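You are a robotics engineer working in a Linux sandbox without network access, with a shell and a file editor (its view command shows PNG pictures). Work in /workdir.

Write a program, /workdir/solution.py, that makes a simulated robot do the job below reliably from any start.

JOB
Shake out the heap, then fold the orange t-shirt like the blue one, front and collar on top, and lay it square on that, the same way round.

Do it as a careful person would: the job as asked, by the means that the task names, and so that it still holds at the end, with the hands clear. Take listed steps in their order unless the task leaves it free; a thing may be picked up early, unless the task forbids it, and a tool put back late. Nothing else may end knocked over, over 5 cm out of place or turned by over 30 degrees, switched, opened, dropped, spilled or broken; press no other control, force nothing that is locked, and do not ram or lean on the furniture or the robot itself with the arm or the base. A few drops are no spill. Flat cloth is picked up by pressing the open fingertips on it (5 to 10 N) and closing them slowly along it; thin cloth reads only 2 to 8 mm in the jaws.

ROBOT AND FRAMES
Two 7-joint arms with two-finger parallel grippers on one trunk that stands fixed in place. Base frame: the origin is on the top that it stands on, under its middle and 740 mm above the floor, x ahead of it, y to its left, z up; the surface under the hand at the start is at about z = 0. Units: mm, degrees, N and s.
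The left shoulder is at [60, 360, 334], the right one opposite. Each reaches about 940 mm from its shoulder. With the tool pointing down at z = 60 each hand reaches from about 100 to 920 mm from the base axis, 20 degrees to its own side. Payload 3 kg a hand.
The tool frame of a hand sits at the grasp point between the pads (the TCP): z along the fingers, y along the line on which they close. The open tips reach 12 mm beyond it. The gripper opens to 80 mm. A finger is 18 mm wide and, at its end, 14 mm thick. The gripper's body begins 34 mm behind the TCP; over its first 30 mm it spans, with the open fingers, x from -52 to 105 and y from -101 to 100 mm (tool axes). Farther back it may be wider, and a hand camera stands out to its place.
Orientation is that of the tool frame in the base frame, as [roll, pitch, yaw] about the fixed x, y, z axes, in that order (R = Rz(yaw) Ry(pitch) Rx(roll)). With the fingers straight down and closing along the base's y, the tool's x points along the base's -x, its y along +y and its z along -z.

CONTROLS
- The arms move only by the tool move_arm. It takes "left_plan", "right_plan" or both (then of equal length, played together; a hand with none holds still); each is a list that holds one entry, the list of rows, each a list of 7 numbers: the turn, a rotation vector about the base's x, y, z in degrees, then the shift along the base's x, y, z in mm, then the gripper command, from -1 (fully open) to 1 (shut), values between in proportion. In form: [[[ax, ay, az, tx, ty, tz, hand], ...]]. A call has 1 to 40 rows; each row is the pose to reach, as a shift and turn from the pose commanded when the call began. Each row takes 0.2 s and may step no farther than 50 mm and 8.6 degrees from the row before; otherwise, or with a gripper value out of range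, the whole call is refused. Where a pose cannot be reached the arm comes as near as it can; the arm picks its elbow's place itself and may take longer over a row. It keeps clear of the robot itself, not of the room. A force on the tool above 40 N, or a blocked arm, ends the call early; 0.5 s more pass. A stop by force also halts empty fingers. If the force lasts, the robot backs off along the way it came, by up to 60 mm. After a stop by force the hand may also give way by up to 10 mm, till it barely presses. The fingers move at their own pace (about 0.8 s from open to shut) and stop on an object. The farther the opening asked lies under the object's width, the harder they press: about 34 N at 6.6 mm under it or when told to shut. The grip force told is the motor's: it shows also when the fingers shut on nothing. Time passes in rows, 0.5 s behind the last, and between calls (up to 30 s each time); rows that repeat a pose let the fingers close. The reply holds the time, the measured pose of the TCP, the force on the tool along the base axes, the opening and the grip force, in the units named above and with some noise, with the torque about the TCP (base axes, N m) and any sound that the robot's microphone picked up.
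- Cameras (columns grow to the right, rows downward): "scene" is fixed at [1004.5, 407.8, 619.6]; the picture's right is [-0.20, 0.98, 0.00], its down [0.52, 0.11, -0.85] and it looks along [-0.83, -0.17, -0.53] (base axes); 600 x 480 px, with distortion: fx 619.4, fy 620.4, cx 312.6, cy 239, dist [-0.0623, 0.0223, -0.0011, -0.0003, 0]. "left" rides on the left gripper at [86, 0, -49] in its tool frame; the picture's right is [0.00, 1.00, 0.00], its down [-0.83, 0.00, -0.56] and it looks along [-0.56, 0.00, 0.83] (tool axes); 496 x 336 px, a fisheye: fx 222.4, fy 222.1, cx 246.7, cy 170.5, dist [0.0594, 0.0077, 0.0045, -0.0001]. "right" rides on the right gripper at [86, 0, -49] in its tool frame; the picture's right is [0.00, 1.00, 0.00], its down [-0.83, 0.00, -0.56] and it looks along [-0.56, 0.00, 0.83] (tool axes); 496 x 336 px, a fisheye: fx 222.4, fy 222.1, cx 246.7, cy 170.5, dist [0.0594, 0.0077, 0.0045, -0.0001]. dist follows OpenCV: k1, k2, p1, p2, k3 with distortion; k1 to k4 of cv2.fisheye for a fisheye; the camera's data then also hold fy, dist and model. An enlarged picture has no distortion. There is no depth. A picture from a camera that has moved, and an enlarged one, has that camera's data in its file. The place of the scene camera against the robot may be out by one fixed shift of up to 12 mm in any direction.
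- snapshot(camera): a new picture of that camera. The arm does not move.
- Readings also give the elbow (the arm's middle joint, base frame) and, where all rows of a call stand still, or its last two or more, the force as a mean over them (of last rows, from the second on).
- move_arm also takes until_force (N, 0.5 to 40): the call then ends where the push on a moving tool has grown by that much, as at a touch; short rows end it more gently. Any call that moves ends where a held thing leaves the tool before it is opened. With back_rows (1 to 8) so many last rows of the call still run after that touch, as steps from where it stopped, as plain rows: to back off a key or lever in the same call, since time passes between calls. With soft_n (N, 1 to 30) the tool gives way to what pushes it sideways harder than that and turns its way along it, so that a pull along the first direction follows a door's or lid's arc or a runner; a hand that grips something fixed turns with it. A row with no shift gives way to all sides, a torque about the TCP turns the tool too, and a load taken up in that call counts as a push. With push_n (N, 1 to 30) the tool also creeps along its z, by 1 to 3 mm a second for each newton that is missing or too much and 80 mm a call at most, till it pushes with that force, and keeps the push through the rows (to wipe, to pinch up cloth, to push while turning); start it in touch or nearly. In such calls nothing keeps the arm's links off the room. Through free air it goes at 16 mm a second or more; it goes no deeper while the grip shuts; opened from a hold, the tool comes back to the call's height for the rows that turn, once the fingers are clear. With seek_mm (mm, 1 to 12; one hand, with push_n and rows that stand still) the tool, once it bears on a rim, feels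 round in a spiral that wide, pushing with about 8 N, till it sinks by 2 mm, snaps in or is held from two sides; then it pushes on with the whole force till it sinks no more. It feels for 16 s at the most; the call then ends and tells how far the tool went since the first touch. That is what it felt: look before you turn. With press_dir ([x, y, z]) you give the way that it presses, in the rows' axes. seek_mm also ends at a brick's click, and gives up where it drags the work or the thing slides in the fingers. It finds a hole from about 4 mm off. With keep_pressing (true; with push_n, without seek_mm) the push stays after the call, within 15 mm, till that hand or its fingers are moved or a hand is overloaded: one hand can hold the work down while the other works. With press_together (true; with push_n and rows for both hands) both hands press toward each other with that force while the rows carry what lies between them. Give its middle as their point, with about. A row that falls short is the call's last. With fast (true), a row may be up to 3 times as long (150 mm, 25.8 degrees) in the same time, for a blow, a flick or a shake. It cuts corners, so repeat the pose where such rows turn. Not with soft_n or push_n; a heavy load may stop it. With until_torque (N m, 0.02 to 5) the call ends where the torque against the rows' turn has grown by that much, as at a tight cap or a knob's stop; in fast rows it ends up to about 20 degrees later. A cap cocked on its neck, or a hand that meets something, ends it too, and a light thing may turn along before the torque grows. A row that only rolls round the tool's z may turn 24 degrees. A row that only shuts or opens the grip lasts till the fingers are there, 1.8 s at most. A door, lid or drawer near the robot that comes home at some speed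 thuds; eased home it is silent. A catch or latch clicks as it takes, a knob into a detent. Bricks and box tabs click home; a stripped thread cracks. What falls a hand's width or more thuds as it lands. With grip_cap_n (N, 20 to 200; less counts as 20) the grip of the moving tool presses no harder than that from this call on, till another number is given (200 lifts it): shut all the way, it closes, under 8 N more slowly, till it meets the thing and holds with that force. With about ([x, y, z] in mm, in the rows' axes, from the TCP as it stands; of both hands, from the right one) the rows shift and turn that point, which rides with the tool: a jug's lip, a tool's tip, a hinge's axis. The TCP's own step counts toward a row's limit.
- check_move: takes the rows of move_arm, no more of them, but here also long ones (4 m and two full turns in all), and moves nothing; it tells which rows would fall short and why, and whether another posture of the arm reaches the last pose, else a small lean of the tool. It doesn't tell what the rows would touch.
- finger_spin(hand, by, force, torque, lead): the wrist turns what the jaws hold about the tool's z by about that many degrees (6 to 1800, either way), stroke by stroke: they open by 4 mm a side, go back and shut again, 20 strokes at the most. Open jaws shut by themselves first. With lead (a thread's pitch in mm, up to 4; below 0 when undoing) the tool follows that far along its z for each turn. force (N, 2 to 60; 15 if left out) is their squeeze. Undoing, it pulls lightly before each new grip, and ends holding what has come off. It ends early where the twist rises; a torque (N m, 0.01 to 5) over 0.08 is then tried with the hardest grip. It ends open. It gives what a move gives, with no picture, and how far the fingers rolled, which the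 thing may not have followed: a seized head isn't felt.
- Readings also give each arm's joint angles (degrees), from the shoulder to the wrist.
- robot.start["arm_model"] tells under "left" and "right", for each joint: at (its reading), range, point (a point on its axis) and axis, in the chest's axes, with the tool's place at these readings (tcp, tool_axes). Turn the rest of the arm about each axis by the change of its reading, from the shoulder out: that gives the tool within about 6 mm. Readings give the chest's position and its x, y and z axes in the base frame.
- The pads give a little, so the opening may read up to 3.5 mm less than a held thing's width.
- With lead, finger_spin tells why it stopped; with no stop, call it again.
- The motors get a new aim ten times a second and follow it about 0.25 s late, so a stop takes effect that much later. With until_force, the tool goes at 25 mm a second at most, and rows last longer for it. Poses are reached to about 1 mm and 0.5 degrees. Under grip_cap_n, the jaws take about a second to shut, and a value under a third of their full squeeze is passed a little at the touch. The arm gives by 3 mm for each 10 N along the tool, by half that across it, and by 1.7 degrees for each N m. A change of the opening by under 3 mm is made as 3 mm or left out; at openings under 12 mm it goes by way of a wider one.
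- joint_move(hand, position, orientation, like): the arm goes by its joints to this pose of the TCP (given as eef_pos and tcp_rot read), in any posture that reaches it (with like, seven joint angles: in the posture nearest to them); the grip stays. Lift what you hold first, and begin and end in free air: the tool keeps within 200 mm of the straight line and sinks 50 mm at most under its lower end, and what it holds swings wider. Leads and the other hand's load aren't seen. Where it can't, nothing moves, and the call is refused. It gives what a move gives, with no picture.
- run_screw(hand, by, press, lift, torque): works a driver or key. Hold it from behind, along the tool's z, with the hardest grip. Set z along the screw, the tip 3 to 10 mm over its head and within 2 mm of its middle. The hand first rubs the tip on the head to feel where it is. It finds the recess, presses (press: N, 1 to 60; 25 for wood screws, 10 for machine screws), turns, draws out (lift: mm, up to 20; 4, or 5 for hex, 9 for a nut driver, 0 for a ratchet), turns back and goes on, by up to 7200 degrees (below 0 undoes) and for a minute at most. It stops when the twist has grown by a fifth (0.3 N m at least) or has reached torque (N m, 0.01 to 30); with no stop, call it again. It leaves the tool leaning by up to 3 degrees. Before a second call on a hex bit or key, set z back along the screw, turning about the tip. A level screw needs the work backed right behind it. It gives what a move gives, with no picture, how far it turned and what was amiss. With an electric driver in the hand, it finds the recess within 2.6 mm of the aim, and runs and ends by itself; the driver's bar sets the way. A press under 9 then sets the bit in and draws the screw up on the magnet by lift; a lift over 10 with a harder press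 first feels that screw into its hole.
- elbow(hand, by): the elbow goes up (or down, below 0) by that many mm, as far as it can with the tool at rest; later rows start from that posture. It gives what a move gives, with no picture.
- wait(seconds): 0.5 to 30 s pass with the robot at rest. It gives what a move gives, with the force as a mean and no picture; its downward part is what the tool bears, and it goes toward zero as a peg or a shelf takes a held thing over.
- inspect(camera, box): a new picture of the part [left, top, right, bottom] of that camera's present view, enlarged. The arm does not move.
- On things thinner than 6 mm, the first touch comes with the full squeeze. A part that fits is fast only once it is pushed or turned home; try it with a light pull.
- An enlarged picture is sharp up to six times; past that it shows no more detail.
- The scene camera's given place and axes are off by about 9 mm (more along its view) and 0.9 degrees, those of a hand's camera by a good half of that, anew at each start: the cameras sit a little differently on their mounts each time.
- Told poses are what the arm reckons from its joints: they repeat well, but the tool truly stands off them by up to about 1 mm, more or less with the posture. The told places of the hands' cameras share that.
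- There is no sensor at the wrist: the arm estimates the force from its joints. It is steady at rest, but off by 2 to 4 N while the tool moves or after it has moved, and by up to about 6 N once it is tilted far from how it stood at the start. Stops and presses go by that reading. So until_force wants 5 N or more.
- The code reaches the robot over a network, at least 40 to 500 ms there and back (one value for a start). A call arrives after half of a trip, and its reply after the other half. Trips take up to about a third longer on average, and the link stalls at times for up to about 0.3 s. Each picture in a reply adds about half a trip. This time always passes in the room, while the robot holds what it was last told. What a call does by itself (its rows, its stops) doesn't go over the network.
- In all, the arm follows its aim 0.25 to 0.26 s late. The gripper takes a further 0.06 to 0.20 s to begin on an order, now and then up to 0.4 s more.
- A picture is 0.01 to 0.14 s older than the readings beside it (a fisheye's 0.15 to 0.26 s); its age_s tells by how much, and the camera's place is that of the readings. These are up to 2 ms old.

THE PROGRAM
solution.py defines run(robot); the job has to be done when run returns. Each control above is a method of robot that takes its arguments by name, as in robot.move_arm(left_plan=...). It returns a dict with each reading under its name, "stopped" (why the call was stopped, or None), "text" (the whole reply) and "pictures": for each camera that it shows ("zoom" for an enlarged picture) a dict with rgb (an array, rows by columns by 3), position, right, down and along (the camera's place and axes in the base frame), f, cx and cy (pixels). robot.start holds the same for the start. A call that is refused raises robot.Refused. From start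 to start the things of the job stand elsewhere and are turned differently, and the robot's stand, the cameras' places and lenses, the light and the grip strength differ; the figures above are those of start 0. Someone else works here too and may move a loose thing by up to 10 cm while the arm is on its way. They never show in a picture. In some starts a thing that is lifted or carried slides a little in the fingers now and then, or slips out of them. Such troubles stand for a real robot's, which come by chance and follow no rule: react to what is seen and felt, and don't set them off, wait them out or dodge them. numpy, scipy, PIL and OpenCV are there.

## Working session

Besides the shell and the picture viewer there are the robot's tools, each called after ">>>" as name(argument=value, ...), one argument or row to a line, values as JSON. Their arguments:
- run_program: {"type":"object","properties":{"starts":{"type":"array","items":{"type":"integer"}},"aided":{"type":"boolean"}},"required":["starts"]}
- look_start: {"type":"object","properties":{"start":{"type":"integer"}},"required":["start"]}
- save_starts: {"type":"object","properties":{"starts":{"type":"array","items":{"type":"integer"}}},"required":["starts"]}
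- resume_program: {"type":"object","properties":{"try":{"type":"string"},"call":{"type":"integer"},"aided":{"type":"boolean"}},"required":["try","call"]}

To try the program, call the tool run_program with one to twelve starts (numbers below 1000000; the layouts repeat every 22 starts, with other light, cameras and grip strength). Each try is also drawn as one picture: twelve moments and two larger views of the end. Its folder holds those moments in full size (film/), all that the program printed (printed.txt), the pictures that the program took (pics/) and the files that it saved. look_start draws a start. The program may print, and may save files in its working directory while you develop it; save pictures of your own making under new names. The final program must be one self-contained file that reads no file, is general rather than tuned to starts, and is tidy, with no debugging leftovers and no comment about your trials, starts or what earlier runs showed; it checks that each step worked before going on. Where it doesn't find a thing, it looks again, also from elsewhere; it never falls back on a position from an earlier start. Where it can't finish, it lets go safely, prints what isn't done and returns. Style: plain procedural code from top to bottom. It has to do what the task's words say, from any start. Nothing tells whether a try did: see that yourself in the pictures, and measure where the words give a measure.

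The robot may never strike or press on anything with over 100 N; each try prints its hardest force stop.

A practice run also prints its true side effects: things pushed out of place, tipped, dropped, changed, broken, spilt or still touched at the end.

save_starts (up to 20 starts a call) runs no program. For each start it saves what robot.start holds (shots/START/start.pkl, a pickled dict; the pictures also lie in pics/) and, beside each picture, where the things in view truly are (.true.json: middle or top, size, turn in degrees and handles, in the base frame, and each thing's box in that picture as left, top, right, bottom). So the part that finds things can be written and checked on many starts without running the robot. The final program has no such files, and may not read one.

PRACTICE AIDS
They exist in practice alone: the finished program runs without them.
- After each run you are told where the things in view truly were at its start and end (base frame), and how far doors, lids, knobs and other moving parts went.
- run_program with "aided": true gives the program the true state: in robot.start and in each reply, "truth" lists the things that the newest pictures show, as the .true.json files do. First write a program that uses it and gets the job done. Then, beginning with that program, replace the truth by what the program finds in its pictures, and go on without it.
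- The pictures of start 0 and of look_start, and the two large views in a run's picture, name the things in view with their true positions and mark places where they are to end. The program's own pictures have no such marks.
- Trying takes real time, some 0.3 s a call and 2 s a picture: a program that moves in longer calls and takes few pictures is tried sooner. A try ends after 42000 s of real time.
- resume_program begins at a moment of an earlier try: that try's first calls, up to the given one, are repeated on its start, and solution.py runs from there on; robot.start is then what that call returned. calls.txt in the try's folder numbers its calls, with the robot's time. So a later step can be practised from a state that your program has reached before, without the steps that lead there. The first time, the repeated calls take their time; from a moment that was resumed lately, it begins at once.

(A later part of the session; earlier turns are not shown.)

```bash
cd /workdir; cat dev/parts/3_*.py
```

```text
# ---------------------------------------------------------------- seeing

def camera_axes(picture):
    return np.array([picture["right"], picture["down"], picture["along"]], float).T


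def corrected(picture):
    """The picture with its camera's place and axes put right."""
    error, axes = scene["camera_error"][HANDS.index(picture["hand"])], camera_axes(picture)
    right, down, along = (axes @ Rotation.from_rotvec(error[3:], degrees=True).as_matrix()).T
    return {**picture, "position": picture["position"] + axes @ error[:3], "right": right, "down": down, "along": along}


def from_above(picture, z, grid=GRID):
    """The logarithm of a hand camera's colours at the grid's places; nan where it does not see them."""
    x, y, depth = np.moveaxis((in_space(grid, z) - picture["position"]) @ camera_axes(picture), -1, 0)
    angle = np.arctan2(np.hypot(x, y), depth)
    spread = angle * np.polyval([*picture["dist"][3::-1], 1], angle**2) / (np.hypot(x, y) + 1e-9)
    u, v = picture["cx"] + picture["f"] * x * spread, picture["cy"] + picture["fy"] * y * spread
    rgb = cv2.GaussianBlur(picture["rgb"].astype("f4"), (0, 0), 0.6)
    colours = np.log(cv2.remap(rgb, u.astype("f4"), v.astype("f4"), cv2.INTER_LINEAR) + 4)
    clear_of_fingers = v < picture["cy"] + 58 + picture["shut"] * np.clip(1.3 * (abs(u - picture["cx"]) - 45), 0, 55)
    colours[~(clear_of_fingers & (v > 1) & (u > 1) & (u < rgb.shape[1] - 2) & (angle < 1.02))] = np.nan
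    return colours


def warmth(colours):
    return colours[..., 0] - colours[..., 2]


def redness(colours):
    return colours[..., 0] - 1.5 * colours[..., 1] + 0.5 * colours[..., 2]


def pale(colours):
    warm = cv2.GaussianBlur(warmth(colours), (0, 0), 0.7)
    return cleaned((warm < 0.55) & (warm > -0.05) & ~grown(warm < -0.2, 8), 4)


def disc(mm):
    return cv2.getStructuringElement(cv2.MORPH_ELLIPSE, (2 * round(mm / CELL) + 1,) * 2)


def grown(mask, mm):
    return cv2.dilate(mask.astype("u1"), disc(mm)) > 0


def cleaned(mask, mm):
    return cv2.morphologyEx(mask.astype("u1"), cv2.MORPH_OPEN, disc(mm)) > 0


def value_at(image, p):
    cell = (np.asarray(p) - GRID[0, 0]) / CELL
    return image[np.clip(np.rint(cell.real).astype(int), 0, GRID.shape[0] - 1),
                 np.clip(np.rint(cell.imag).astype(int), 0, GRID.shape[1] - 1)]


def area(mask):
    return mask.sum() * CELL**2


def blobs(mask):
    """The mask's separate parts with their holes filled, the largest first."""
    contours = cv2.findContours(mask.astype("u1"), cv2.RETR_EXTERNAL, cv2.CHAIN_APPROX_NONE)[0]
    return [cv2.drawContours(np.zeros(mask.shape, "u1"), [c], 0, 1, -1) > 0
            for c in sorted(contours, key=cv2.contourArea, reverse=True)[:4]]


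def even_outline(corners, smooth=1):
    """Points about 6 mm apart along a closed polygon, with their outward normals."""
    corners = np.r_[corners, corners[0]]
    way = np.r_[0, np.cumsum(abs(np.diff(corners)))]
    points = np.interp(np.linspace(0, way[-1], max(int(way[-1] / 6), 8), endpoint=False), way, corners)
    normals = unit(np.roll(points, -smooth) - np.roll(points, smooth)) / 1j
    return points, normals * np.sign((points.conj() * normals).real.sum())


def outline(mask):
    contour = max(cv2.findContours(mask.astype("u1"), cv2.RETR_EXTERNAL, cv2.CHAIN_APPROX_NONE)[0], key=len)
    points, normals = even_outline(GRID[contour[:, 0, 1], contour[:, 0, 0]], 2)
    return points + normals * CELL / 2, normals


def pattern(half):
    """The points and normals of a symmetric piece of outline that is open at its near end."""
    corners = mirrored(half)
    points, normals = even_outline(corners)
    return part_of((points, normals), (abs(points.real - corners[-1].real) > 1) | (abs(points.imag) > corners[-1].imag))


def part_of(edge, chosen):
    return edge[0][chosen], edge[1][chosen]


def misfit(edge, model, frame):
    """Distances between seen points (rows) and model points (columns); large where they face apart."""
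    facing = (edge[1][:, None] / (model[1] * frame[1])).real
    return abs(edge[0][:, None] - place(frame, model[0])) + 100 * over(0.85 - facing)


def refine(edge, model, frame):
    """Slides and turns the frame till the model lies on the nearest parts of the seen edge."""
    origin, direction = frame
    for reach in (16, 12, 9, 7, 5, 5):
        distances = misfit(edge, model, (origin, direction))
        nearest, weight = distances.argmin(1), np.exp(-(distances.min(1) / reach) ** 2 / 4)
        points, normals = place((origin, direction), model[0][nearest]), model[1][nearest] * direction
        pivot = np.average(points, weights=weight + 1e-9)
        slopes = np.c_[normals.real, normals.imag, (1j * (points - pivot) / normals).real / 100] * weight[:, None]
        gaps = ((edge[0] - points) / normals).real * weight
        x, y, turn = np.linalg.solve(slopes.T @ slopes + 0.3 * np.eye(3), slopes.T @ gaps)
        origin = pivot + x + 1j * y + (origin - pivot) * np.exp(1j * turn / 100)
        direction = direction * np.exp(1j * turn / 100)
    return origin, direction


def fits(edge, model, directions, count):
    """Frames in which the model lies on much of the seen edge, found by voting."""
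    found, middle = [], edge[0].mean()
    for direction in directions:
        i, j = np.nonzero((edge[1][:, None] / (model[1] * direction)).real > 0.96)
        cells = (edge[0][i] - model[0][j] * direction - middle) / 6 + 100 + 100j
        votes = np.histogram2d(cells.real, cells.imag, 200, [[0, 200]] * 2)[0]
        votes = cv2.GaussianBlur(votes, (0, 0), 1)
        x, y = np.unravel_index(votes.argmax(), votes.shape)
        found.append((votes.max(), middle + 6 * (x - 99.5 + 1j * (y - 99.5)), direction))
    peaks = []
    for _, origin, direction in sorted(found, key=lambda f: -f[0]):
        if all(abs(origin - o) + 200 * abs(direction - d) > 60 for o, d in peaks):
            peaks.append((origin, direction))
    return [refine(edge, model, frame) for frame in peaks[:count]]


def matched(edge, model, frame, tolerance=8):
    """For each model point, how well (0 to 1) the seen edge runs through it."""
    return np.exp(-(over(misfit(edge, model, frame).min(0) - 3) / tolerance) ** 2)


def grain_matches(pictures):
    """Pairs of rays (two picture numbers, two directions in their cameras) that meet the same wood grain."""
    grains = []
    for picture in pictures:
        colours = from_above(picture, 0)
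        wood = (warmth(colours) > 0.35) & (redness(colours) < 0.27)
        grey = np.nan_to_num(colours.mean(-1), nan=4)
        grain = cv2.GaussianBlur(grey, (0, 0), 0.5) - cv2.GaussianBlur(grey, (0, 0), 4)
        grain /= np.sqrt(cv2.GaussianBlur(grain**2, (0, 0), 8) + 1e-4)
        wood &= (abs(GRID.real - 380) < 430) & (abs(GRID.imag) < 680)
        grains.append((np.clip(128 + 45 * grain, 0, 255).astype("u1"), ~grown(~wood, 28)))
    pairs = []
    for i, j in zip(*np.triu_indices(len(pictures), 1)):
        both = (grains[i][1] & grains[j][1]).astype("u1")
        spots = cv2.goodFeaturesToTrack(grains[i][0], 150, 0.01, 12, mask=both, blockSize=15)
        for u, v in [] if spots is None else spots[:, 0].astype(int):
            window, patch = grains[j][0][v - 21:v + 22, u - 21:u + 22], grains[i][0][v - 13:v + 14, u - 13:u + 14]
            score = cv2.matchTemplate(window, patch, cv2.TM_CCOEFF_NORMED)
            a, b = np.unravel_index(score.argmax(), score.shape)
            if score[a, b] < 0.55 or min(a, b) < 1 or max(a, b) > 15:
                continue
            peak = score[a - 1:a + 2, b - 1:b + 2]
            da, db = np.gradient(peak)
            mixed = (da[1, 2] - da[1, 0]) / 2
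            bend = [[np.diff(peak[:, 1], 2)[0], mixed], [mixed, np.diff(peak[1], 2)[0]]]
            if np.linalg.eigvalsh(bend).max() < -0.015:
                shift = CELL * flat([a - 8, b - 8] - np.linalg.solve(bend, [da[1, 1], db[1, 1]]))
                rays = [(in_space(p, 0) - pictures[k]["position"]) @ camera_axes(pictures[k])
                        for k, p in ((i, GRID[v, u]), (j, GRID[v, u] + shift))]
                pairs.append([i, j, *rays[0], *rays[1]])
    return np.array(pairs).reshape(-1, 8)


def calibrate(pictures):
    """Finds how the hand cameras sit on their mounts, so that all pictures agree on the table's grain."""
    def disagreement(error, pairs, scale):
        scene["camera_error"] = error.reshape(2, 6)
        views = [corrected(p) for p in pictures]
        places, axes = np.array([v["position"] for v in views]), np.array([camera_axes(v) for v in views])
        hits = []
        for k, ray in ((pairs[:, 0].astype(int), pairs[:, 2:5]), (pairs[:, 1].astype(int), pairs[:, 5:])):
            ray = np.einsum("nij,nj->ni", axes[k], ray)
            hits.append(places[k, :2] - ray[:, :2] * places[k, 2:] / ray[:, 2:])
        return np.r_[(hits[0] - hits[1]).ravel() / scale, error / np.tile([4, 4, 6, 0.5, 0.5, 0.5], 2)]

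    scene["camera_error"] = np.zeros((2, 6))
    for scale in (3, 1):
        pairs = grain_matches([corrected(p) for p in pictures])
        best = least_squares(disagreement, scene["camera_error"].ravel(), loss="cauchy", args=(pairs, scale))
        scene["camera_error"] = best.x.reshape(2, 6)


def median_seen(views):
    """The median over the views that see a place; 0 where none does."""
    views = np.sort(views, 0)
    count = np.isfinite(views).sum(0, keepdims=True)
    middle = [np.take_along_axis(views, k, 0)[0] for k in (over(count - 1) // 2, count // 2)]
    return np.nan_to_num(np.mean(middle, 0))


def find_pile(pictures):
    """Finds the blue shirt, its height from the pictures' parallax and its collar from outline and seam."""
    model, guess = even_outline(mirrored(FOLDED)), 30
    views = [from_above(p, guess) for p in pictures]
    best = (0.6, None)
    for blob in blobs(cleaned(median_seen([warmth(v) for v in views]) < -0.1, 10)):
        edge = outline(blob)
        for frame in fits(edge, model, heading(np.arange(0, 360, 5)), 1):
            best = max(best, (matched(edge, model, frame).mean(), blob), key=lambda b: b[0])
    if best[1] is None:
        return False
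    near = grown(best[1], 25)
    whole = [k for k, v in enumerate(views) if np.isfinite(v[near]).all()
             and 0.85 < area(near & (warmth(v) < -0.1)) / area(best[1]) < 1.2]
    if not whole:
        return False
    slopes, places = [[0, 0, 0.05]], [0.05 * guess]
    for k in whole:
        middle, eye = GRID[near & (warmth(views[k]) < -0.1)].mean(), np.array(pictures[k]["position"])
        lean = (flat(eye) - middle) / (eye[2] - guess)
        slopes += [[1, 0, -lean.real], [0, 1, -lean.imag]]
        places += [(middle - lean * guess).real, (middle - lean * guess).imag]
    x, y, z = np.linalg.lstsq(slopes, places, rcond=None)[0]
    scene["pile_top"] = z + 13
    colours = median_seen([from_above(pictures[k], z + 8) for k in whole])
    edge = outline(blobs(cleaned(near & (warmth(colours) < -0.1), 10))[0])
    grey = cv2.GaussianBlur(colours.mean(-1), (0, 0), 1)

    def likeness(frame):
        seam = value_at(grey, place(frame, COLLAR - 14)) - value_at(grey, place(frame, COLLAR))
        return matched(edge, model, frame, 4).mean() + 3 * np.median(seam)

    first = fits(edge, model, heading(np.arange(0, 360, 5)), 1)[0]
    scene["pile"] = max((refine(edge, model, (x + 1j * y, first[1] * 1j**k)) for k in range(4)), key=likeness)
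    return True


def find_table(pictures):
    """Finds the table's four edges. One that does not show clearly is put just beyond what stands on it."""
    slopes = []
    for colours in (from_above(p, 0) for p in pictures):
        tints = cv2.GaussianBlur(np.dstack([warmth(colours), 2 * redness(colours), colours.mean(-1) / 2]), (0, 0), 1.3)
        slopes.append(np.gradient(tints, CELL, axis=(0, 1)))
    slope = flat(np.moveaxis(median_seen(slopes), 0, -1))
    strength = length(abs(slope))[..., 0]
    steep = strength > 0.002
    weight = np.minimum(strength[steep] / 0.006, 1) * CELL**2 / 12
    slope, points = slope[steep] / strength[steep][:, None], GRID[steep]
    standing = np.r_[list(SHOULDER.values()), place(scene["pile"], mirrored(FOLDED))]

    def edge_toward(normal):
        nearest = (standing / normal).real.max()
        beyond = (points / normal).real - nearest
        square_on = ((slope / normal).real ** 2).sum(1) ** 2
        lengths = np.bincount((beyond[beyond > 0] / 4).astype(int), (weight * square_on)[beyond > 0], 400)
        lengths = np.convolve(lengths, np.ones(3), "same") - np.convolve(lengths, np.ones(21) / 7, "same")
        return lengths.max(), nearest + (4 * lengths.argmax() + 2 if lengths.max() > 280 else 45)

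    def sides(angle):
        return np.array([edge_toward(heading(angle) * 1j**k) for k in range(4)])

    angle = max(np.arange(0, 90, 1.5), key=lambda a: sides(a)[:, 0].sum())
    angle = max(angle + np.arange(-1, 1.1, 0.5), key=lambda a: sides(a)[:, 0].sum())
    scene["table"] = heading(angle) * 1j ** np.arange(4), sides(angle)[:, 1]


def follow_pile(pictures):
    """Keeps the pile's place up to date from as much of its edge as shows."""
    points, normals = [], []
    for picture in pictures:
        colours = from_above(picture, scene["pile_top"] - 5)
        blue = cleaned((warmth(colours) < -0.1) & (abs(GRID - scene["pile"][0]) < 260), 5)
        blue &= outside(scene["table"], GRID) < 20
        for blob in blobs(blue):
            p, n = outline(blob)
            beside = value_at(colours, p + 9 * n)
            free = (redness(beside) < scene["wood"] + 0.1) & (warmth(beside) > 0.5) & (area(blob) > 1500)
            points, normals = np.r_[points, p[free]], np.r_[normals, n[free]]
    if len(points) > 40:
        edge, model = (points, normals), even_outline(mirrored(FOLDED))
        frames = fits(edge, model, scene["pile"][1] * heading(np.arange(-40, 41, 5)), 1)
        frames.append(refine(edge, model, scene["pile"]))
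        shares = [matched(edge, model, frame, 4).mean() for frame in frames]
        if max(shares) > 0.45:
            scene["pile"] = frames[int(shares[1] > shares[0] - 0.1)]


def find_shirt(colours):
    """What a view from above shows of the orange shirt, or None. Where the floor may show, only a clear orange counts."""
    beyond = outside(scene["table"], GRID)
    on_table = ((beyond < -3) | (off_pile(GRID) < 45)) & (abs(GRID) > 70)
    for h in HANDS:
        on_table &= abs(GRID - SHOULDER[h]) > 105
    red, warm = (cv2.GaussianBlur(tint(colours), (0, 0), 0.7) for tint in (redness, warmth))
    wood = on_table & (warm > 0.5) & (red < 0.27)
    if area(wood) < 5000:
        return None
    scene["wood"] = np.median(red[wood])
    clear = (red > scene["wood"] + 0.16) & (warm > np.median(warm[wood]) + 0.05)
    orange = cleaned(on_table & (red > scene["wood"] + 0.125) & (warm > red + 0.33) & (clear | (beyond < -25)), 2.5)
    parts = blobs(orange)
    if not parts or area(parts[0]) < 4000:
        return None
    near = grown(parts[0], 40)
    daisy = pale(colours) & near & (outside(convex_sides(GRID[orange & near]), GRID) < 0)
    mask = blobs(orange | grown(daisy, 4))[0]
    return {"mask": mask, "edge": outline(mask), "print": GRID[daisy & mask], "middle": GRID[mask].mean(),
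            "shading": colours[..., 0], "whole": np.isfinite(red[grown(mask, 10)]).all(),
            "blue beside": area(on_table & near & (warm < -0.1) & (off_pile(GRID) < 10) & ~grown(mask, 26))}


def eye(p, z, yaw, tilt=22):
    """The pose that puts a hand's camera at this place, looking nearly straight down."""
    poses = pose(p, z, yaw, tilt * heading(yaw), 80)
    poses[..., :3] -= CAMERA @ tool_axes(poses)
    return poses


def snap(hands):
    now["reply"] = now["robot"].wait(seconds=0.5)
    return [{**now["robot"].snapshot(camera=h)["pictures"][h], "hand": h, "shut": h in shut_hands()} for h in hands]


def survey(turn=0):
    """Looks over the whole table from six places; gives the middle of the orange shirt, or None."""
    pictures = []
    for p, z, yaw, tilt in ((400 + 200j, 620, 0, 22), (430 + 400j, 500, -80, 22), (520 + 230j, 520, -165, 30)):
        travel({h: eye(p.real + 1j * SIDE[h] * (p.imag + 2 * turn), z, SIDE[h] * (yaw + turn), tilt) for h in HANDS})
        pictures += snap(HANDS)
    calibrate(pictures)
    pictures = [corrected(p) for p in pictures]
    if not find_pile(pictures):
        return None
    find_table(pictures)
    shirt = find_shirt(median_seen([from_above(p, 4) for p in pictures]))
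    return shirt and shirt["middle"]


def view_of(p, z=520):
    """Looks down on p with an empty hand; gives its picture."""
    choices = []
    for h in HANDS:
        if h not in shut_hands():
            poses = eye(p, z, -90 * SIDE[h] + np.arange(-120, 121, 15))
            effort = abs(poses[:, 3] - now[h][3]) + abs(p - SHOULDER[h]) - 30 * np.minimum(room({h: poses}), 25)
            effort += 40 * abs(lean_of(leaned(h, poses)) - lean_of(poses))
            choices.append((effort.min(), h, poses[effort.argmin()]))
    _, h, goal = min(choices, key=lambda c: c[0])
    travel({h: goal})
    return corrected(snap([h])[0])


def glance(p, z=520):
    """What a look down on p shows of the shirt, or None."""
    picture = view_of(p, z)
    follow_pile([picture])
    shirt = find_shirt(from_above(picture, height(p) + 18 if scene["lay"][0] == "folded" else height(GRID) + 4))
    if shirt:
        scene["shirt"] = shirt["middle"]
    return shirt


def look():
    """Looks at the shirt where it is thought to lie, and again till all of it is in view."""
    for z in (540, 580, 620):
        shirt = glance(scene["shirt"], z)
        if shirt and shirt["whole"]:
            break
    return shirt
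```

```bash
cd /workdir; cat dev/parts/4_*.py
```

```text
# ---------------------------------------------------------------- handling cloth

def holding(hands, middle, z, angle, span=0, rolls=None):
    """Poses of shut hands that stand span apart along angle, with their cameras outward.

    The wrists roll apart by rolls; without them, those of hands that are close together do as far as they easily can.
    """
    poses = {}
    for k, h in enumerate(hands):
        outward = SIDE[h] * heading(angle)
        p = middle + outward * span / 2
        roll = (len(hands) == 2) * (np.asarray(span) < 200) * np.clip((abs(p - SHOULDER[h]) + z - 390) / 8, 0, 10)
        lean = outward * (roll if rolls is None else rolls[k])
        poses[h] = pose(p, np.maximum(z, height(p, 5) + 22), angle - 90 - 90 * SIDE[h], lean)
    return poses


def descent(h, grip, opening, inward, levels):
    """Poses so far above a pinch, with the jaws so far open and the finger on the inward side over the grip."""
    grip, inward, opening = grip[..., None, :], np.asarray(inward)[..., None], np.atleast_1d(opening)
    p = flat(grip) - inward * opening / 2
    lean = lean_of(leaned(h, pose(p[..., :1], PINCH_Z, grip[..., 3], lean_of(grip))))
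    slant = lean / heading(grip[..., 3])
    z = PINCH_Z + 0.13 * abs(slant.real) + np.radians(abs(slant.imag)) * (opening / 2 + 14)
    return pose(p, z + scene["pile_top"] * (off_pile(p[..., :1]) < -5) + levels, grip[..., 3], lean, opening)


def pinch_room(grips, opening, inward=0):
    return room({h: descent(h, grip, opening, inward, [135, 60, 0]) for h, grip in grips.items()}).min(-1)


def holds(h, least=0.7):
    return h in shut_hands() and least < now["reply"][h + "_opening"]


def check_hold(hands, least=0.7):
    for h in hands:
        if not holds(h, least):
            raise RuntimeError(f"the {h} hand holds no cloth")


def pinch(grips, opening, inward=0, least=1.9, force=12):
    """Presses the open fingertips on the cloth and shuts them slowly; the one on the inward side stands still.

    Jaws that close to under least mm try again a little deeper and farther in.
    """
    above = {h: descent(h, grip, opening, inward, [135, 42]) for h, grip in grips.items()}
    middle = np.mean([flat(p) for p in [*grips.values(), *(now[h] for h in shut_hands())]])
    aside = {h: unit(flat(grip) - middle) * over(150 - abs(flat(grip) - middle)) for h, grip in grips.items()}
    if pinch_room(grips, opening, inward) < -8:
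        raise RuntimeError("no room for the pinch")
    travel({h: way[0] + pose(aside[h], 0, 0) for h, way in above.items()})
    go(above)
    gaps = np.r_[np.linspace(opening, 12, 5), 0, 0]
    for h, grip in grips.items():
        on_pile = above[h][1, 2] > 80
        levels, deeper = [25, 20, 15, 10, 6, 4, 2] + [0, -2, -4] * int(on_pile), 0
        for enough in (least, 0.9 * least, 0.7 * least):
            way = descent(h, grip, opening, inward, levels)
            go({h: way}, may_stop=True, anyway=True, until_force=9 if on_pile else force)
            level = levels[-1] - 2 + over(now["reply"][h + "_eef_pos"][2] - way[-1, 2] - 0.2) - deeper
            go({h: descent(h, grip, gaps, inward, level + (gaps == 0))}, may_stop=True, anyway=True)
            if holds(h, enough) or level > 16:
                break
            deeper += -1 if now["reply"]["stopped"] else 0.6
            go({h: pose(flat(now[h]), now[h][2] + np.array([4, 4, 4]), grip[3], lean_of(now[h]), opening)}, anyway=True)
            grip = grip + pose(5 * inward * (off_pile(flat(grip)) > 25), 0, 0)
    check_hold(grips, 0.6 * least)


def let_go(hands, toward, opening, stroke=0, climb=0):
    """Opens with one finger standing still, strokes the cloth's edge flat and rises."""
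    shifts = toward * (opening * np.array([0.25] + [0.5] * 6) + stroke * np.array([0, 0, 0, 0.5, 1, 1, 1]))
    rises = np.array([0, 0, 0, climb / 2, climb, 50, 110])
    gaps = opening * np.array([0.5] + [1] * 6)
    keep = [0, 1, 2, 3, 4, 5, 6] if stroke > 20 else [0, 1, 2, 4, 5, 6] if stroke else [0, 1, 2, 5, 6]
    go({h: pose(flat(now[h]) + shifts, now[h][2] + rises, now[h][3], lean_of(now[h]), gaps)[keep] for h in hands}, anyway=True)


def rise(h):
    """Lifts an open hand off the cloth, away from the other hand and the trunk."""
    aside = np.r_[0, 70 * heading(np.arange(0, 360, 45))]
    ways = pose(flat(now[h]) + np.outer(aside, [0, 1]), now[h][2] + np.array([45, 120]), now[h][3], lean_of(now[h]), 34)
    go({h: ways[np.argmax(np.minimum(room({h: ways[:, 1]}, now), 70) - abs(aside) / 10)]}, 70, anyway=True)


def set_down(hands):
    """Lowers what these hands hold, opens them and lifts them clear."""
    ways = {}
    for h in hands:
        low = min(now[h][2], height(flat(now[h])) + 45)
        lean = unit(lean_of(now[h])) * min(abs(lean_of(now[h])), 12) * (abs(flat(now["left"] - now["right"])) < 200)
        ways[h] = pose(flat(now[h]), low, now[h][3], lean, np.array([0, 34, 34, 34]))
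    if ways:
        if room(rows_through(ways, 45), now).min() < 0:
            travel({})
        go(ways, anyway=True)
    for h in ways:
        rise(h)


def lift(goals, speed):
    """Peels the held shirt off what it lies on and takes it to these poses. It must not drag over the pile."""
    start, end = (np.mean([flat(poses[h]) for h in goals]) for poses in (now, goals))
    along, choices = scene["shirt"] - start, []
    for peel in (1.2, 0.8, 0.4, 0) if off_pile(start + along * np.arange(3)).min() < -10 else (0.4, 0):
        middle = start + peel * along * np.array([0.2, 0.75, 1, 0.5, 0]) + (end - start) * np.array([0, 0, 0, 0.5, 1])
        for share in np.array([[0, 0.1, 0.4, 0.7, 1], [0.2, 0.7, 1, 1, 1]]):
            ways = {}
            for h, goal in goals.items():
                first, last = flat(now[h]) - start + 1e-6, flat(goal) - end + 1e-6
                ways[h] = now[h] + np.outer(share, goal - now[h])
                z = now[h][2] + (goal[2] - now[h][2]) * np.array([0.15, 0.5, 1, 1, 1])
                ways[h][:, :3] = in_space(middle + first * (last / first) ** share, z)
            choices.append((min(room(rows_through(ways, speed), now)[1:].min(), -2), ways))
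    go(max(choices, key=lambda c: c[0])[1], speed)
    check_hold(goals)


def pushing_left(pile, goal):
    """About how far the pile has yet to be pushed, square to its sides. A push from close by an arm counts for more."""
    miss = local(pile, goal[0])
    legs = np.array([miss.real, 1j * miss.imag]) * pile[1]
    cramped = np.minimum(*(abs(goal[0] - 150 * unit(legs) - s) for s in SHOULDER.values())) < 270
    return abs(legs) @ (1 + 3 * cramped) + 5 * over(abs(np.angle(goal[1] / pile[1], deg=True)) - 10)


def push_pile(goal):
    """Slides the pile toward this frame by one push of open fingers, low against a side. False if it is there already.

    The hand leans back, so that only its fingertips touch, and steers the pile along an arc.
    """
    pile, loaded, choices = scene["pile"], scene["lay"][0] == "folded", []
    miss, askew = local(pile, goal[0]), np.angle(goal[1] / pile[1], deg=True)
    if abs(miss) <= PILE_SLACK and abs(askew) <= PILE_SKEW:
        return False
    share, z = np.r_[0, 0, 0, np.linspace(0, 1, 4)], np.array([140, 40, 20, 20, 20, 20, 20])
    postures = (1, 22, 0), (1, 34, 5), (1, 46 + 9j, 50), (1, 46 - 9j, 50), (-1, 14, 10 + 30 * loaded)
    for ahead, steer, h, (facing, lean, cost) in itertools.product(1j ** np.arange(4), (0, -7, 7, -14, 14), HANDS, postures):
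        far = max((miss / ahead).real / np.ceil(abs(miss) / 210 + 0.01), min(4 * (abs(askew) - 10), 80), 25)
        turn = share * np.clip(askew + steer, -far / 5, far / 5)
        middle, back = place(pile, ahead * far * share * heading(turn / 2)), -ahead * pile[1] * heading(turn)
        after = middle[-1], pile[1] * heading(turn[-1])
        gain = pushing_left(pile, goal) - pushing_left(after, goal)
        if gain <= 0 and abs(askew) <= PILE_SKEW:
            continue
        yaw = yaw_for(h, pile[0] + 120 * back[0], facing * back[0]) + turn
        behind = 103 + 9 * abs(ahead.real) + np.array([35, 25, 25, 0, 0, 0, 0])
        way = pose(middle + back * behind, z + abs(lean.imag) / 2, yaw, lean * back, 80 - 3 * abs(lean.imag))
        spare = min(room({h: way}, mind_pile=False).min(), 25)
        cost += awkward(h, flat(way) + 6 * lean_of(way)).max() / 3 + abs(pile[0] - SHOULDER[h]) / 100 + abs(steer)
        cost += (0.5 + 3 * loaded) * abs(lean_of(leaned(h, way) - way))[1:].max()
        cost += 2 * over(outside(scene["table"], middle[-1]) + 85) - (0.6 + 120 / far) * gain + luck(15)
        if spare > -12:
            choices.append((spare - 5 * over(-spare) - cost, h, way, after, back[-1]))
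    if not choices:
        raise RuntimeError("no room to push the pile")
    _, h, way, after, back = max(choices, key=lambda c: c[0])
    travel({h: way[0]})
    scene.setdefault("home", pile)
    go({h: way[1]}, anyway=True)
    go({h: way[2:]}, 12, may_stop=True, anyway=True)
    scene["pile"], stopped = (after[0] + flat(now[h] - way[-1]), after[1]), now["reply"]["stopped"]
    go({h: now[h] + pose(back * np.array([25, 45]), np.array([0, 120]), 0)}, anyway=True)
    if loaded:
        scene["shirt"] = scene["pile"][0]
    else:
        follow_pile([view_of(scene["pile"][0])])
    if stopped:
        raise RuntimeError(stopped)
    return True


def recover(keep_hold):
    """After a hitch: opens the hands and lifts them clear. One that holds the shirt up may keep it."""
    now["reply"] = now["robot"].wait(seconds=0.5)
    take_bearings(HANDS)
    keeper = [h for h in HANDS if keep_hold and holds(h) and now[h][2] > 120][:1]
    holders = [] if keeper else list(filter(holds, HANDS))
    for h in HANDS:
        try:
            if h in keeper:
                scene["shirt"] = flat(now[h])
            elif h not in holders and (now[h][6] == 0 or now[h][2] < 120):
                go({h: pose(flat(now[h]), now[h][2] + np.zeros(3), now[h][3], lean_of(now[h]), 34)}, anyway=True)
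                rise(h)
            if h == HANDS[-1]:
                set_down(holders)
        except (RuntimeError, now["robot"].Refused) as hitch:
            print("while letting go:", hitch)


# ---------------------------------------------------------------- choosing places

def luck(amount, shape=None):
    """Chance, which grows with each hitch in a row, so that a step that failed is done another way."""
    return now["dice"].uniform(0, amount * scene["hitches"], shape)


def awkward(h, p):
    """How hard it is for this hand to work at p."""
    reach = abs(p - SHOULDER[h])
    cramped = over(310 - reach) + 2 * over(280 - reach) + 3 * over(260 - abs(p - SHOULDER[OTHER[h]]))
    return cramped + over(reach - 680) + over(170 - np.real(p))


def pair_cost(frame, spot):
    """How hard it is to work with the left hand at this spot of the frame and the right one opposite."""
    askew = abs(np.angle(frame[1], deg=True))
    return awkward("left", place(frame, spot)) + awkward("right", place(frame, np.conj(spot))) + askew / 4


def crowding(frame, half, mind_pile=True):
    """The cost of a cloth of this half outline reaching onto the pile, against the arms or over the table's edge."""
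    free = [-outside(scene["table"], GRID) - 5] + [abs(GRID - s) - 105 for s in SHOULDER.values()]
    free += [off_pile(GRID) - 15] * mind_pile
    rim = even_outline(mirrored(half))[0]
    points = place((frame[0][:, None], frame[1][:, None]), np.r_[rim[::4], (rim[::12] + rim.mean()) / 2, rim.mean()])
    depth = over(-value_at(np.min(free, 0), points)).max(1)
    return 5 * depth + depth**2 / 4


def spots(xs, ys, angles, lengths=0):
    """Every combination of a place, a direction and a length."""
    return [a.ravel() for a in np.meshgrid(xs[:, None] + 1j * ys, heading(angles), lengths)]


def best_lay(hands, frame, laid, cost, drop, span=0, halt=999):
    """The cheapest candidate for a lay that leaves the arms room: its index and the way of the hands.

    frame is where the shirt's free end comes to lie, pointing away from the hands, laid is how far they have room
    to draw back and drop how high they begin.
    """
    for k in np.argsort(cost)[:1600].reshape(-1, 40):
        away, far = frame[1][k, None], laid[k, None]
        back = np.minimum(far, [-20, -65, 25, -20, 5, 110, halt, 999])
        z = (drop + 0 * laid)[k, None] - back + [95, 95, 95, 50, 0, 0, 0, 0]
        z[:, -1] = 30 if halt < 999 else 45
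        spans = span - over(span - HEM_SPAN) * np.array([0, 0, 0, 0, 0, 0.7, 1, 1])
        angle = pair_angle(away * (1j if len(hands) == 2 else -SIDE[hands[0]]))
        ways = holding(hands, frame[0][k, None] - away * back, z, angle, spans)
        spare = (room(ways, PARK) + [0, 10, 10, 0, 0, 0, 0, 0]).min(-1)
        if spare.max() > 6:
            best = np.argmin(cost[k] + over(20 - spare) + 1e4 * (spare <= 6))
            return k[best], {h: way[best] for h, way in ways.items()}
    raise RuntimeError("no room to lay the shirt")
```

```bash
cd /workdir; cat dev/parts/5_*.py
```

```text
# ---------------------------------------------------------------- shaking out

def shake_and_lay(ways):
    """Lifts the held shirt, shakes it and lays its free end out flat; the hands keep their hold."""
    scene["lay"] = None, None
    travel({})
    lift({h: way[0] for h, way in ways.items()}, 90)
    go({h: way[[2, 1] * 3 + [0] * 5] for h, way in ways.items()}, 135)
    go({h: way[3:-1] for h, way in ways.items()})
    scene["shirt"] = np.mean([flat(way[4:]) for way in ways.values()])
    check_hold(ways)


def lay_in_line(h):
    """Lays the shirt that hangs from this hand in a line, with its lowest tip toward the other hand."""
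    end, away, laid = spots(np.arange(160, 401, 20), SIDE[h] * np.arange(20, 261, 20),
                            -90 * SIDE[h] + np.arange(-45, 46, 7.5), 270)
    frame = (end + away * laid, away)
    cost = crowding(frame, [100 + 70j, -300 + 70j]) / 2 + 2 * awkward(OTHER[h], place(frame, 66)) + awkward(h, end) / 2
    cost += abs(frame[0] - 280 + 50j * SIDE[h]) / 3
    k, ways = best_lay([h], frame, laid, cost, TIP_DROP)
    shake_and_lay(ways)
    return part_of(frame, k)


def toward_trunk(lengths, aside):
    """Candidates for a lay with both hands that ends before the trunk: frames, lengths and costs."""
    end, away, laid = spots(np.arange(110, 321, 15), np.arange(-aside, aside + 1, 15), np.arange(-45, 46, 7.5), lengths)
    return (end + away * laid, away), laid, lengths.max() - laid + 0.15 * pair_cost((end, away), 130j)


def look_ahead(lay):
    """What the two hands that hold the shirt see of its laid end, each on its side; the strip between is filled in."""
    q, hand = local(lay, GRID), local(lay, flat(now["left"]))
    grid = place(lay, q.real + 1j * np.where(q.imag > 0, 1, -1) * np.maximum(abs(q.imag), 45))
    left, right = (from_above(corrected(p), height(grid) + 4, grid) for p in snap(HANDS))
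    colours = np.where(q.imag[..., None] * hand.imag > 0, left, right)
    colours[q.real < hand.real + 25] = np.nan
    return find_shirt(colours)


def lay_by_tips(span):
    """Lays out what hangs below the two held tips; gives the frame of that and what the hands see of it."""
    frame, laid, cost = toward_trunk(np.array([120, 135, 150]), 90)
    cost += crowding(frame, [28, 28 + 150j, -90 + 170j, -190 + 170j]) + pair_cost(frame, -30 + 128j)
    cost += 2 * abs(np.angle(frame[1], deg=True)) + abs(frame[0].imag) / 2
    k, ways = best_lay(HANDS, frame, laid, cost, TIPS_DROP, span)
    shake_and_lay(ways)
    return part_of(frame, k), look_ahead(part_of(frame, k))


def lay_way(frame, size=190, span=2 * GRIP_ASIDE, rolls=None):
    """The two hands' way that lays the folded shirt of this length on a pile in this frame, collar first.

    Where one wrist has to lean toward the collar to reach, both do. That holds the cloth back, so they stop short.
    """
    origin, direction = np.asarray(frame[0])[..., None], np.asarray(frame[1])[..., None]
    share = np.array([1, 1, 1, 0.5, 0, 0])
    along = size * (share - 0.5) + [42, 42, -8, 14, 35, 18]
    z = scene["pile_top"] + size * share + [33, -7, -27, 16, 64, 50]
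    ways = holding(HANDS, origin + direction * along, z, pair_angle(direction / 1j), span + 3, rolls)
    ways = {h: way + pose(0, 0, 0, -direction * np.array([0, 0, 0, 3, 8, 10])) for h, way in ways.items()}
    tilt = np.max([(lean_of(leaned(h, way) - way) / direction).real for h, way in ways.items()], 0)
    return {h: way + pose(tilt * direction, 0, 0, 0.85 * tilt * direction) for h, way in ways.items()}


def remoteness(pile):
    """How hard it is for the hands to reach the far end of a pile in this frame."""
    return sum(over(abs(place(pile, -75 - 70j * SIDE[h]) - SHOULDER[h]) - 790) ** 2 / 20 for h in HANDS)


def plan_hem_lay():
    """The best lay by the hem (its frame, its length and the hands' way), and where it needs the pile.

    The shirt lies either clear of the pile or with its neck on the pile's middle.
    The cost tells how well the hands will then get at sleeves, hem, waist and pile.
    """
    frame, laid, cost = toward_trunk(np.arange(HEM_ROOM - 45, HEM_ROOM + 1, 15), 180)
    half, pile = [-55, 8 + 72j, -35 + 195j, -85 + 220j, -170 + 195j, -250 + 145j], scene["pile"]
    cost += pair_cost(frame, -160 + 62j) + pair_cost(frame, -40 + 62j) - 0.4 * (HEM_ROOM - laid)
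    cost += sum(4 * over(315 - abs(place(frame, -328 + 62j * SIDE[h]) - SHOULDER[h])) for h in HANDS)
    for sleeve in (-102 + 170j, -102 - 170j):
        cost += np.minimum(*(awkward(h, place(frame, sleeve)) for h in HANDS))
    beside = crowding(frame, half) + 1.3 * over(35 - off_pile(frame[0])) + remoteness(pile)
    beside += 20 * over(3 - room(lay_way(pile)).min())
    turned = -heading(np.clip(np.angle(-pile[1], deg=True), -40, 40))
    slide = abs(place(frame, 15) - pile[0])
    upon = crowding(frame, half, False) + PILE_COST + remoteness((place(frame, 15), turned))
    upon += slide / 2 + 3 * over(300 * abs(turned - pile[1]) - slide - 80)
    upon += (slide > PILE_SLACK) * (SLIDE_COST + 10 * over(outside(scene["table"], place(frame, 15)) + 90))
    best = np.argsort(cost + np.minimum(beside, upon))[:400]
    frame, on_pile = (frame[0][best], frame[1][best]), (upon < beside)[best]
    grips = holding(HANDS, place(frame, -332 + 12 * on_pile), 0, pair_angle(1j * frame[1]), 2 * GRIP_ASIDE)
    cost = (cost + np.minimum(beside, upon))[best] + 12 * over(6 - pinch_room(grips, 28, frame[1]))
    cost += on_pile * 10 * over(10 - room(lay_way((place(frame, 15), turned))).min(-1))
    k, ways = best_lay(HANDS, frame, laid[best], cost, HEM_DROP + scene["pile_top"] * on_pile, HEM_SPAN, 220)
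    return (part_of(frame, k), laid[best][k], ways), (place(frame, 15)[k], turned) if on_pile[k] else pile


def lay_by_hem(grips, inward, lay, laid, ways):
    """Takes the hem's corners and lays the whole shirt out with its collar away from the robot."""
    pinch(grips, 28, inward)
    shake_and_lay(ways)
    taut = HEM_DROP - 22 - 0.7 * height(place(lay, -35), 5)
    back = min(laid - 12, taut)
    ends = holding(HANDS, place(lay, -np.array([back, laid])), 30, pair_angle(1j * lay[1]), HEM_SPAN)
    for h, (end, last) in ends.items():
        lean = lean_of(leaned(h, last))
        ends[h] = pose(flat(end), 20 + 0.42 * abs(lean), end[3], lean)
    go(ends)
    let_go(HANDS, -lay[1], 24, min(laid - 12 - back, 48))
    scene["lay"] = "by the hem", lay


def best_grip(h, spot, inward):
    """A grip for this spot, across the inward direction if there is room for that, and its margin."""
    grips = holding([h], spot, 0, GRIP_ANGLES)
    spare = pinch_room(grips, 40)
    k = np.argmax(np.minimum(spare, 20) - abs(GRIP_ANGLES - 90) / 30 + 5 * abs((heading(GRIP_ANGLES) / inward).real))
    return {h: grips[h][k]}, spare[k]


def take(hands, spot, inward):
    """Pinches this spot with the first of these hands that has room; gives that hand."""
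    for h in hands:
        grip, spare = best_grip(h, spot, inward)
        if spare > 0:
            pinch(grip, 40)
            return h
    raise RuntimeError("the shirt is out of reach")


def just_inside(shirt, tip):
    """A spot on the cloth just inside this point of its outline, and the direction that leads there."""
    inward = unit(GRID[shirt["mask"] & (abs(GRID - tip) < 45)].mean() - tip)
    return tip + 24 * inward, inward


def outermost(shirt, frame, around, outward, within):
    """The outline's outermost point near this place of the frame."""
    points = local(frame, shirt["edge"][0])
    return shirt["edge"][0][np.argmax((points / outward).real - 100 * over(abs(points - around) - within))]


def best_fit(shirt, model, directions):
    frame = fits(shirt["edge"], model, directions, 1)[0]
    return matched(shirt["edge"], model, frame).mean(), frame


def face_up(shirt, around):
    return np.sum(abs(shirt["print"] - around) < 70) * CELL**2 > 600


def edge_along(shirt, frame, start, direction):
    """How far the cloth reaches from a point of the frame in this direction."""
    steps = np.arange(0, 400.0)
    on_cloth = value_at(shirt["mask"], place(frame, start + direction * steps))
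    return steps[on_cloth.argmin()]


def pair_grips(shirt, frame, asides, inset):
    """Grips for both hands at these places across the frame, just inside the far edge, and their inward direction."""
    left, right = (place(frame, 1j * s - 70 - inset + edge_along(shirt, frame, 1j * s - 70, 1)) for s in asides)
    return holding(HANDS, (left + right) / 2, 0, pair_angle(left - right), abs(left - right)), 1j * unit(left - right)


def hem_fit(shirt, lay):
    return best_fit(shirt, pattern(HEM), lay[1] * heading(np.arange(-36, 37, 3)))


def flat_hem(shirt, lay):
    """The grips for the hem's corners and their inward direction, if the hem lies flat there; else None."""
    share, frame = hem_fit(shirt, lay)
    if share < 0.78 or area(shirt["mask"]) < 46500:
        return None
    asides = [side * (np.clip(edge_along(shirt, frame, -24, 1j * side), 125, 160) - 18) for side in (1, -1)]
    grips, inward = pair_grips(shirt, frame, asides, 32)
    return (grips, inward) if pinch_room(grips, 28, inward) > -3 else None


def nearest_first(spot):
    return sorted(HANDS, key=lambda h: awkward(h, spot) + abs(spot - SHOULDER[h]) / 20)


def take_tip(shirt, merit):
    """Takes the shirt by the point of its outline with the most merit, if that is a sound place to pinch."""
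    points, normals = shirt["edge"]
    inside = points - 24 * normals
    unsound = over(outside(scene["table"], points) + 30) + 3 * over(40 - abs(off_pile(inside) - 5))
    unsound += np.minimum(*(awkward(h, inside) for h in HANDS))
    spot, inward = just_inside(shirt, points[np.argmax(merit - unsound + luck(40, len(points)))])
    take(nearest_first(spot), spot, inward)


def take_sleeve(shirt, frame, crosswise):
    """Takes the shirt that lies in this frame by a sleeve. Taken crosswise, it will come to lie the other side up."""
    choices = []
    for h in HANDS:
        side = 1j * SIDE[h] * (-1 if crosswise else 1)
        spot, inward = just_inside(shirt, outermost(shirt, frame, -120 + 185 * side, side, 70))
        choices.append((min(best_grip(h, spot, inward)[1], 20) + abs(local(frame, spot).imag) / 5, h, spot, inward))
    _, h, spot, inward = max(choices, key=lambda c: c[0])
    take([h], spot, inward)


def pass_on(h):
    """Lays out the shirt that hangs from this hand and takes its lowest tip. If both then hold a tip, goes on with both."""
    line = lay_in_line(h)
    shirt = glance(line[0])
    if shirt is None:
        raise RuntimeError("the shirt is out of sight")
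    tip = outermost(shirt, line, -80, 1, 220)
    spot, inward = just_inside(shirt, tip)
    if local(line, tip).real > -15 and best_grip(OTHER[h], spot, inward)[1] > 0:
        return spread(take([OTHER[h]], spot, inward))
    set_down([h])
    take(nearest_first(spot), spot, inward)


def spread(newest):
    """Trades the two held tips for the corners that hang lowest, till the hem lies flat before the hands."""
    span = TIPS_SPAN
    for trades in range(4):
        lay, shirt = lay_by_tips(span)
        if shirt is None:
            break
        if hem_fit(shirt, lay)[0] > 0.75:
            set_down(HANDS)
            return scene.update(lay=("by two tips", lay))
        points = local(lay, shirt["edge"][0])
        blunt = value_at(cv2.filter2D(shirt["mask"].astype("f4"), -1, disc(60) / disc(60).sum()), shirt["edge"][0])
        corner = np.argmax(points.real + 0.3 * abs(points.imag) - 9 * over(-105 - points.real) - 200 * blunt)
        h = HANDS[int(points[corner].imag < 0)]
        spot, inward = just_inside(shirt, shirt["edge"][0][corner])
        if trades == 3 or best_grip(h, spot, inward)[1] <= 0:
            break
        set_down([h])
        newest = take([h], spot, inward)
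        between = np.hypot(TIPS_DROP + points[corner].real - 24, span / 2 + abs(points[corner].imag))
        span = np.clip(between - 30, 200, TIPS_SPAN)
    set_down([OTHER[newest]])
```

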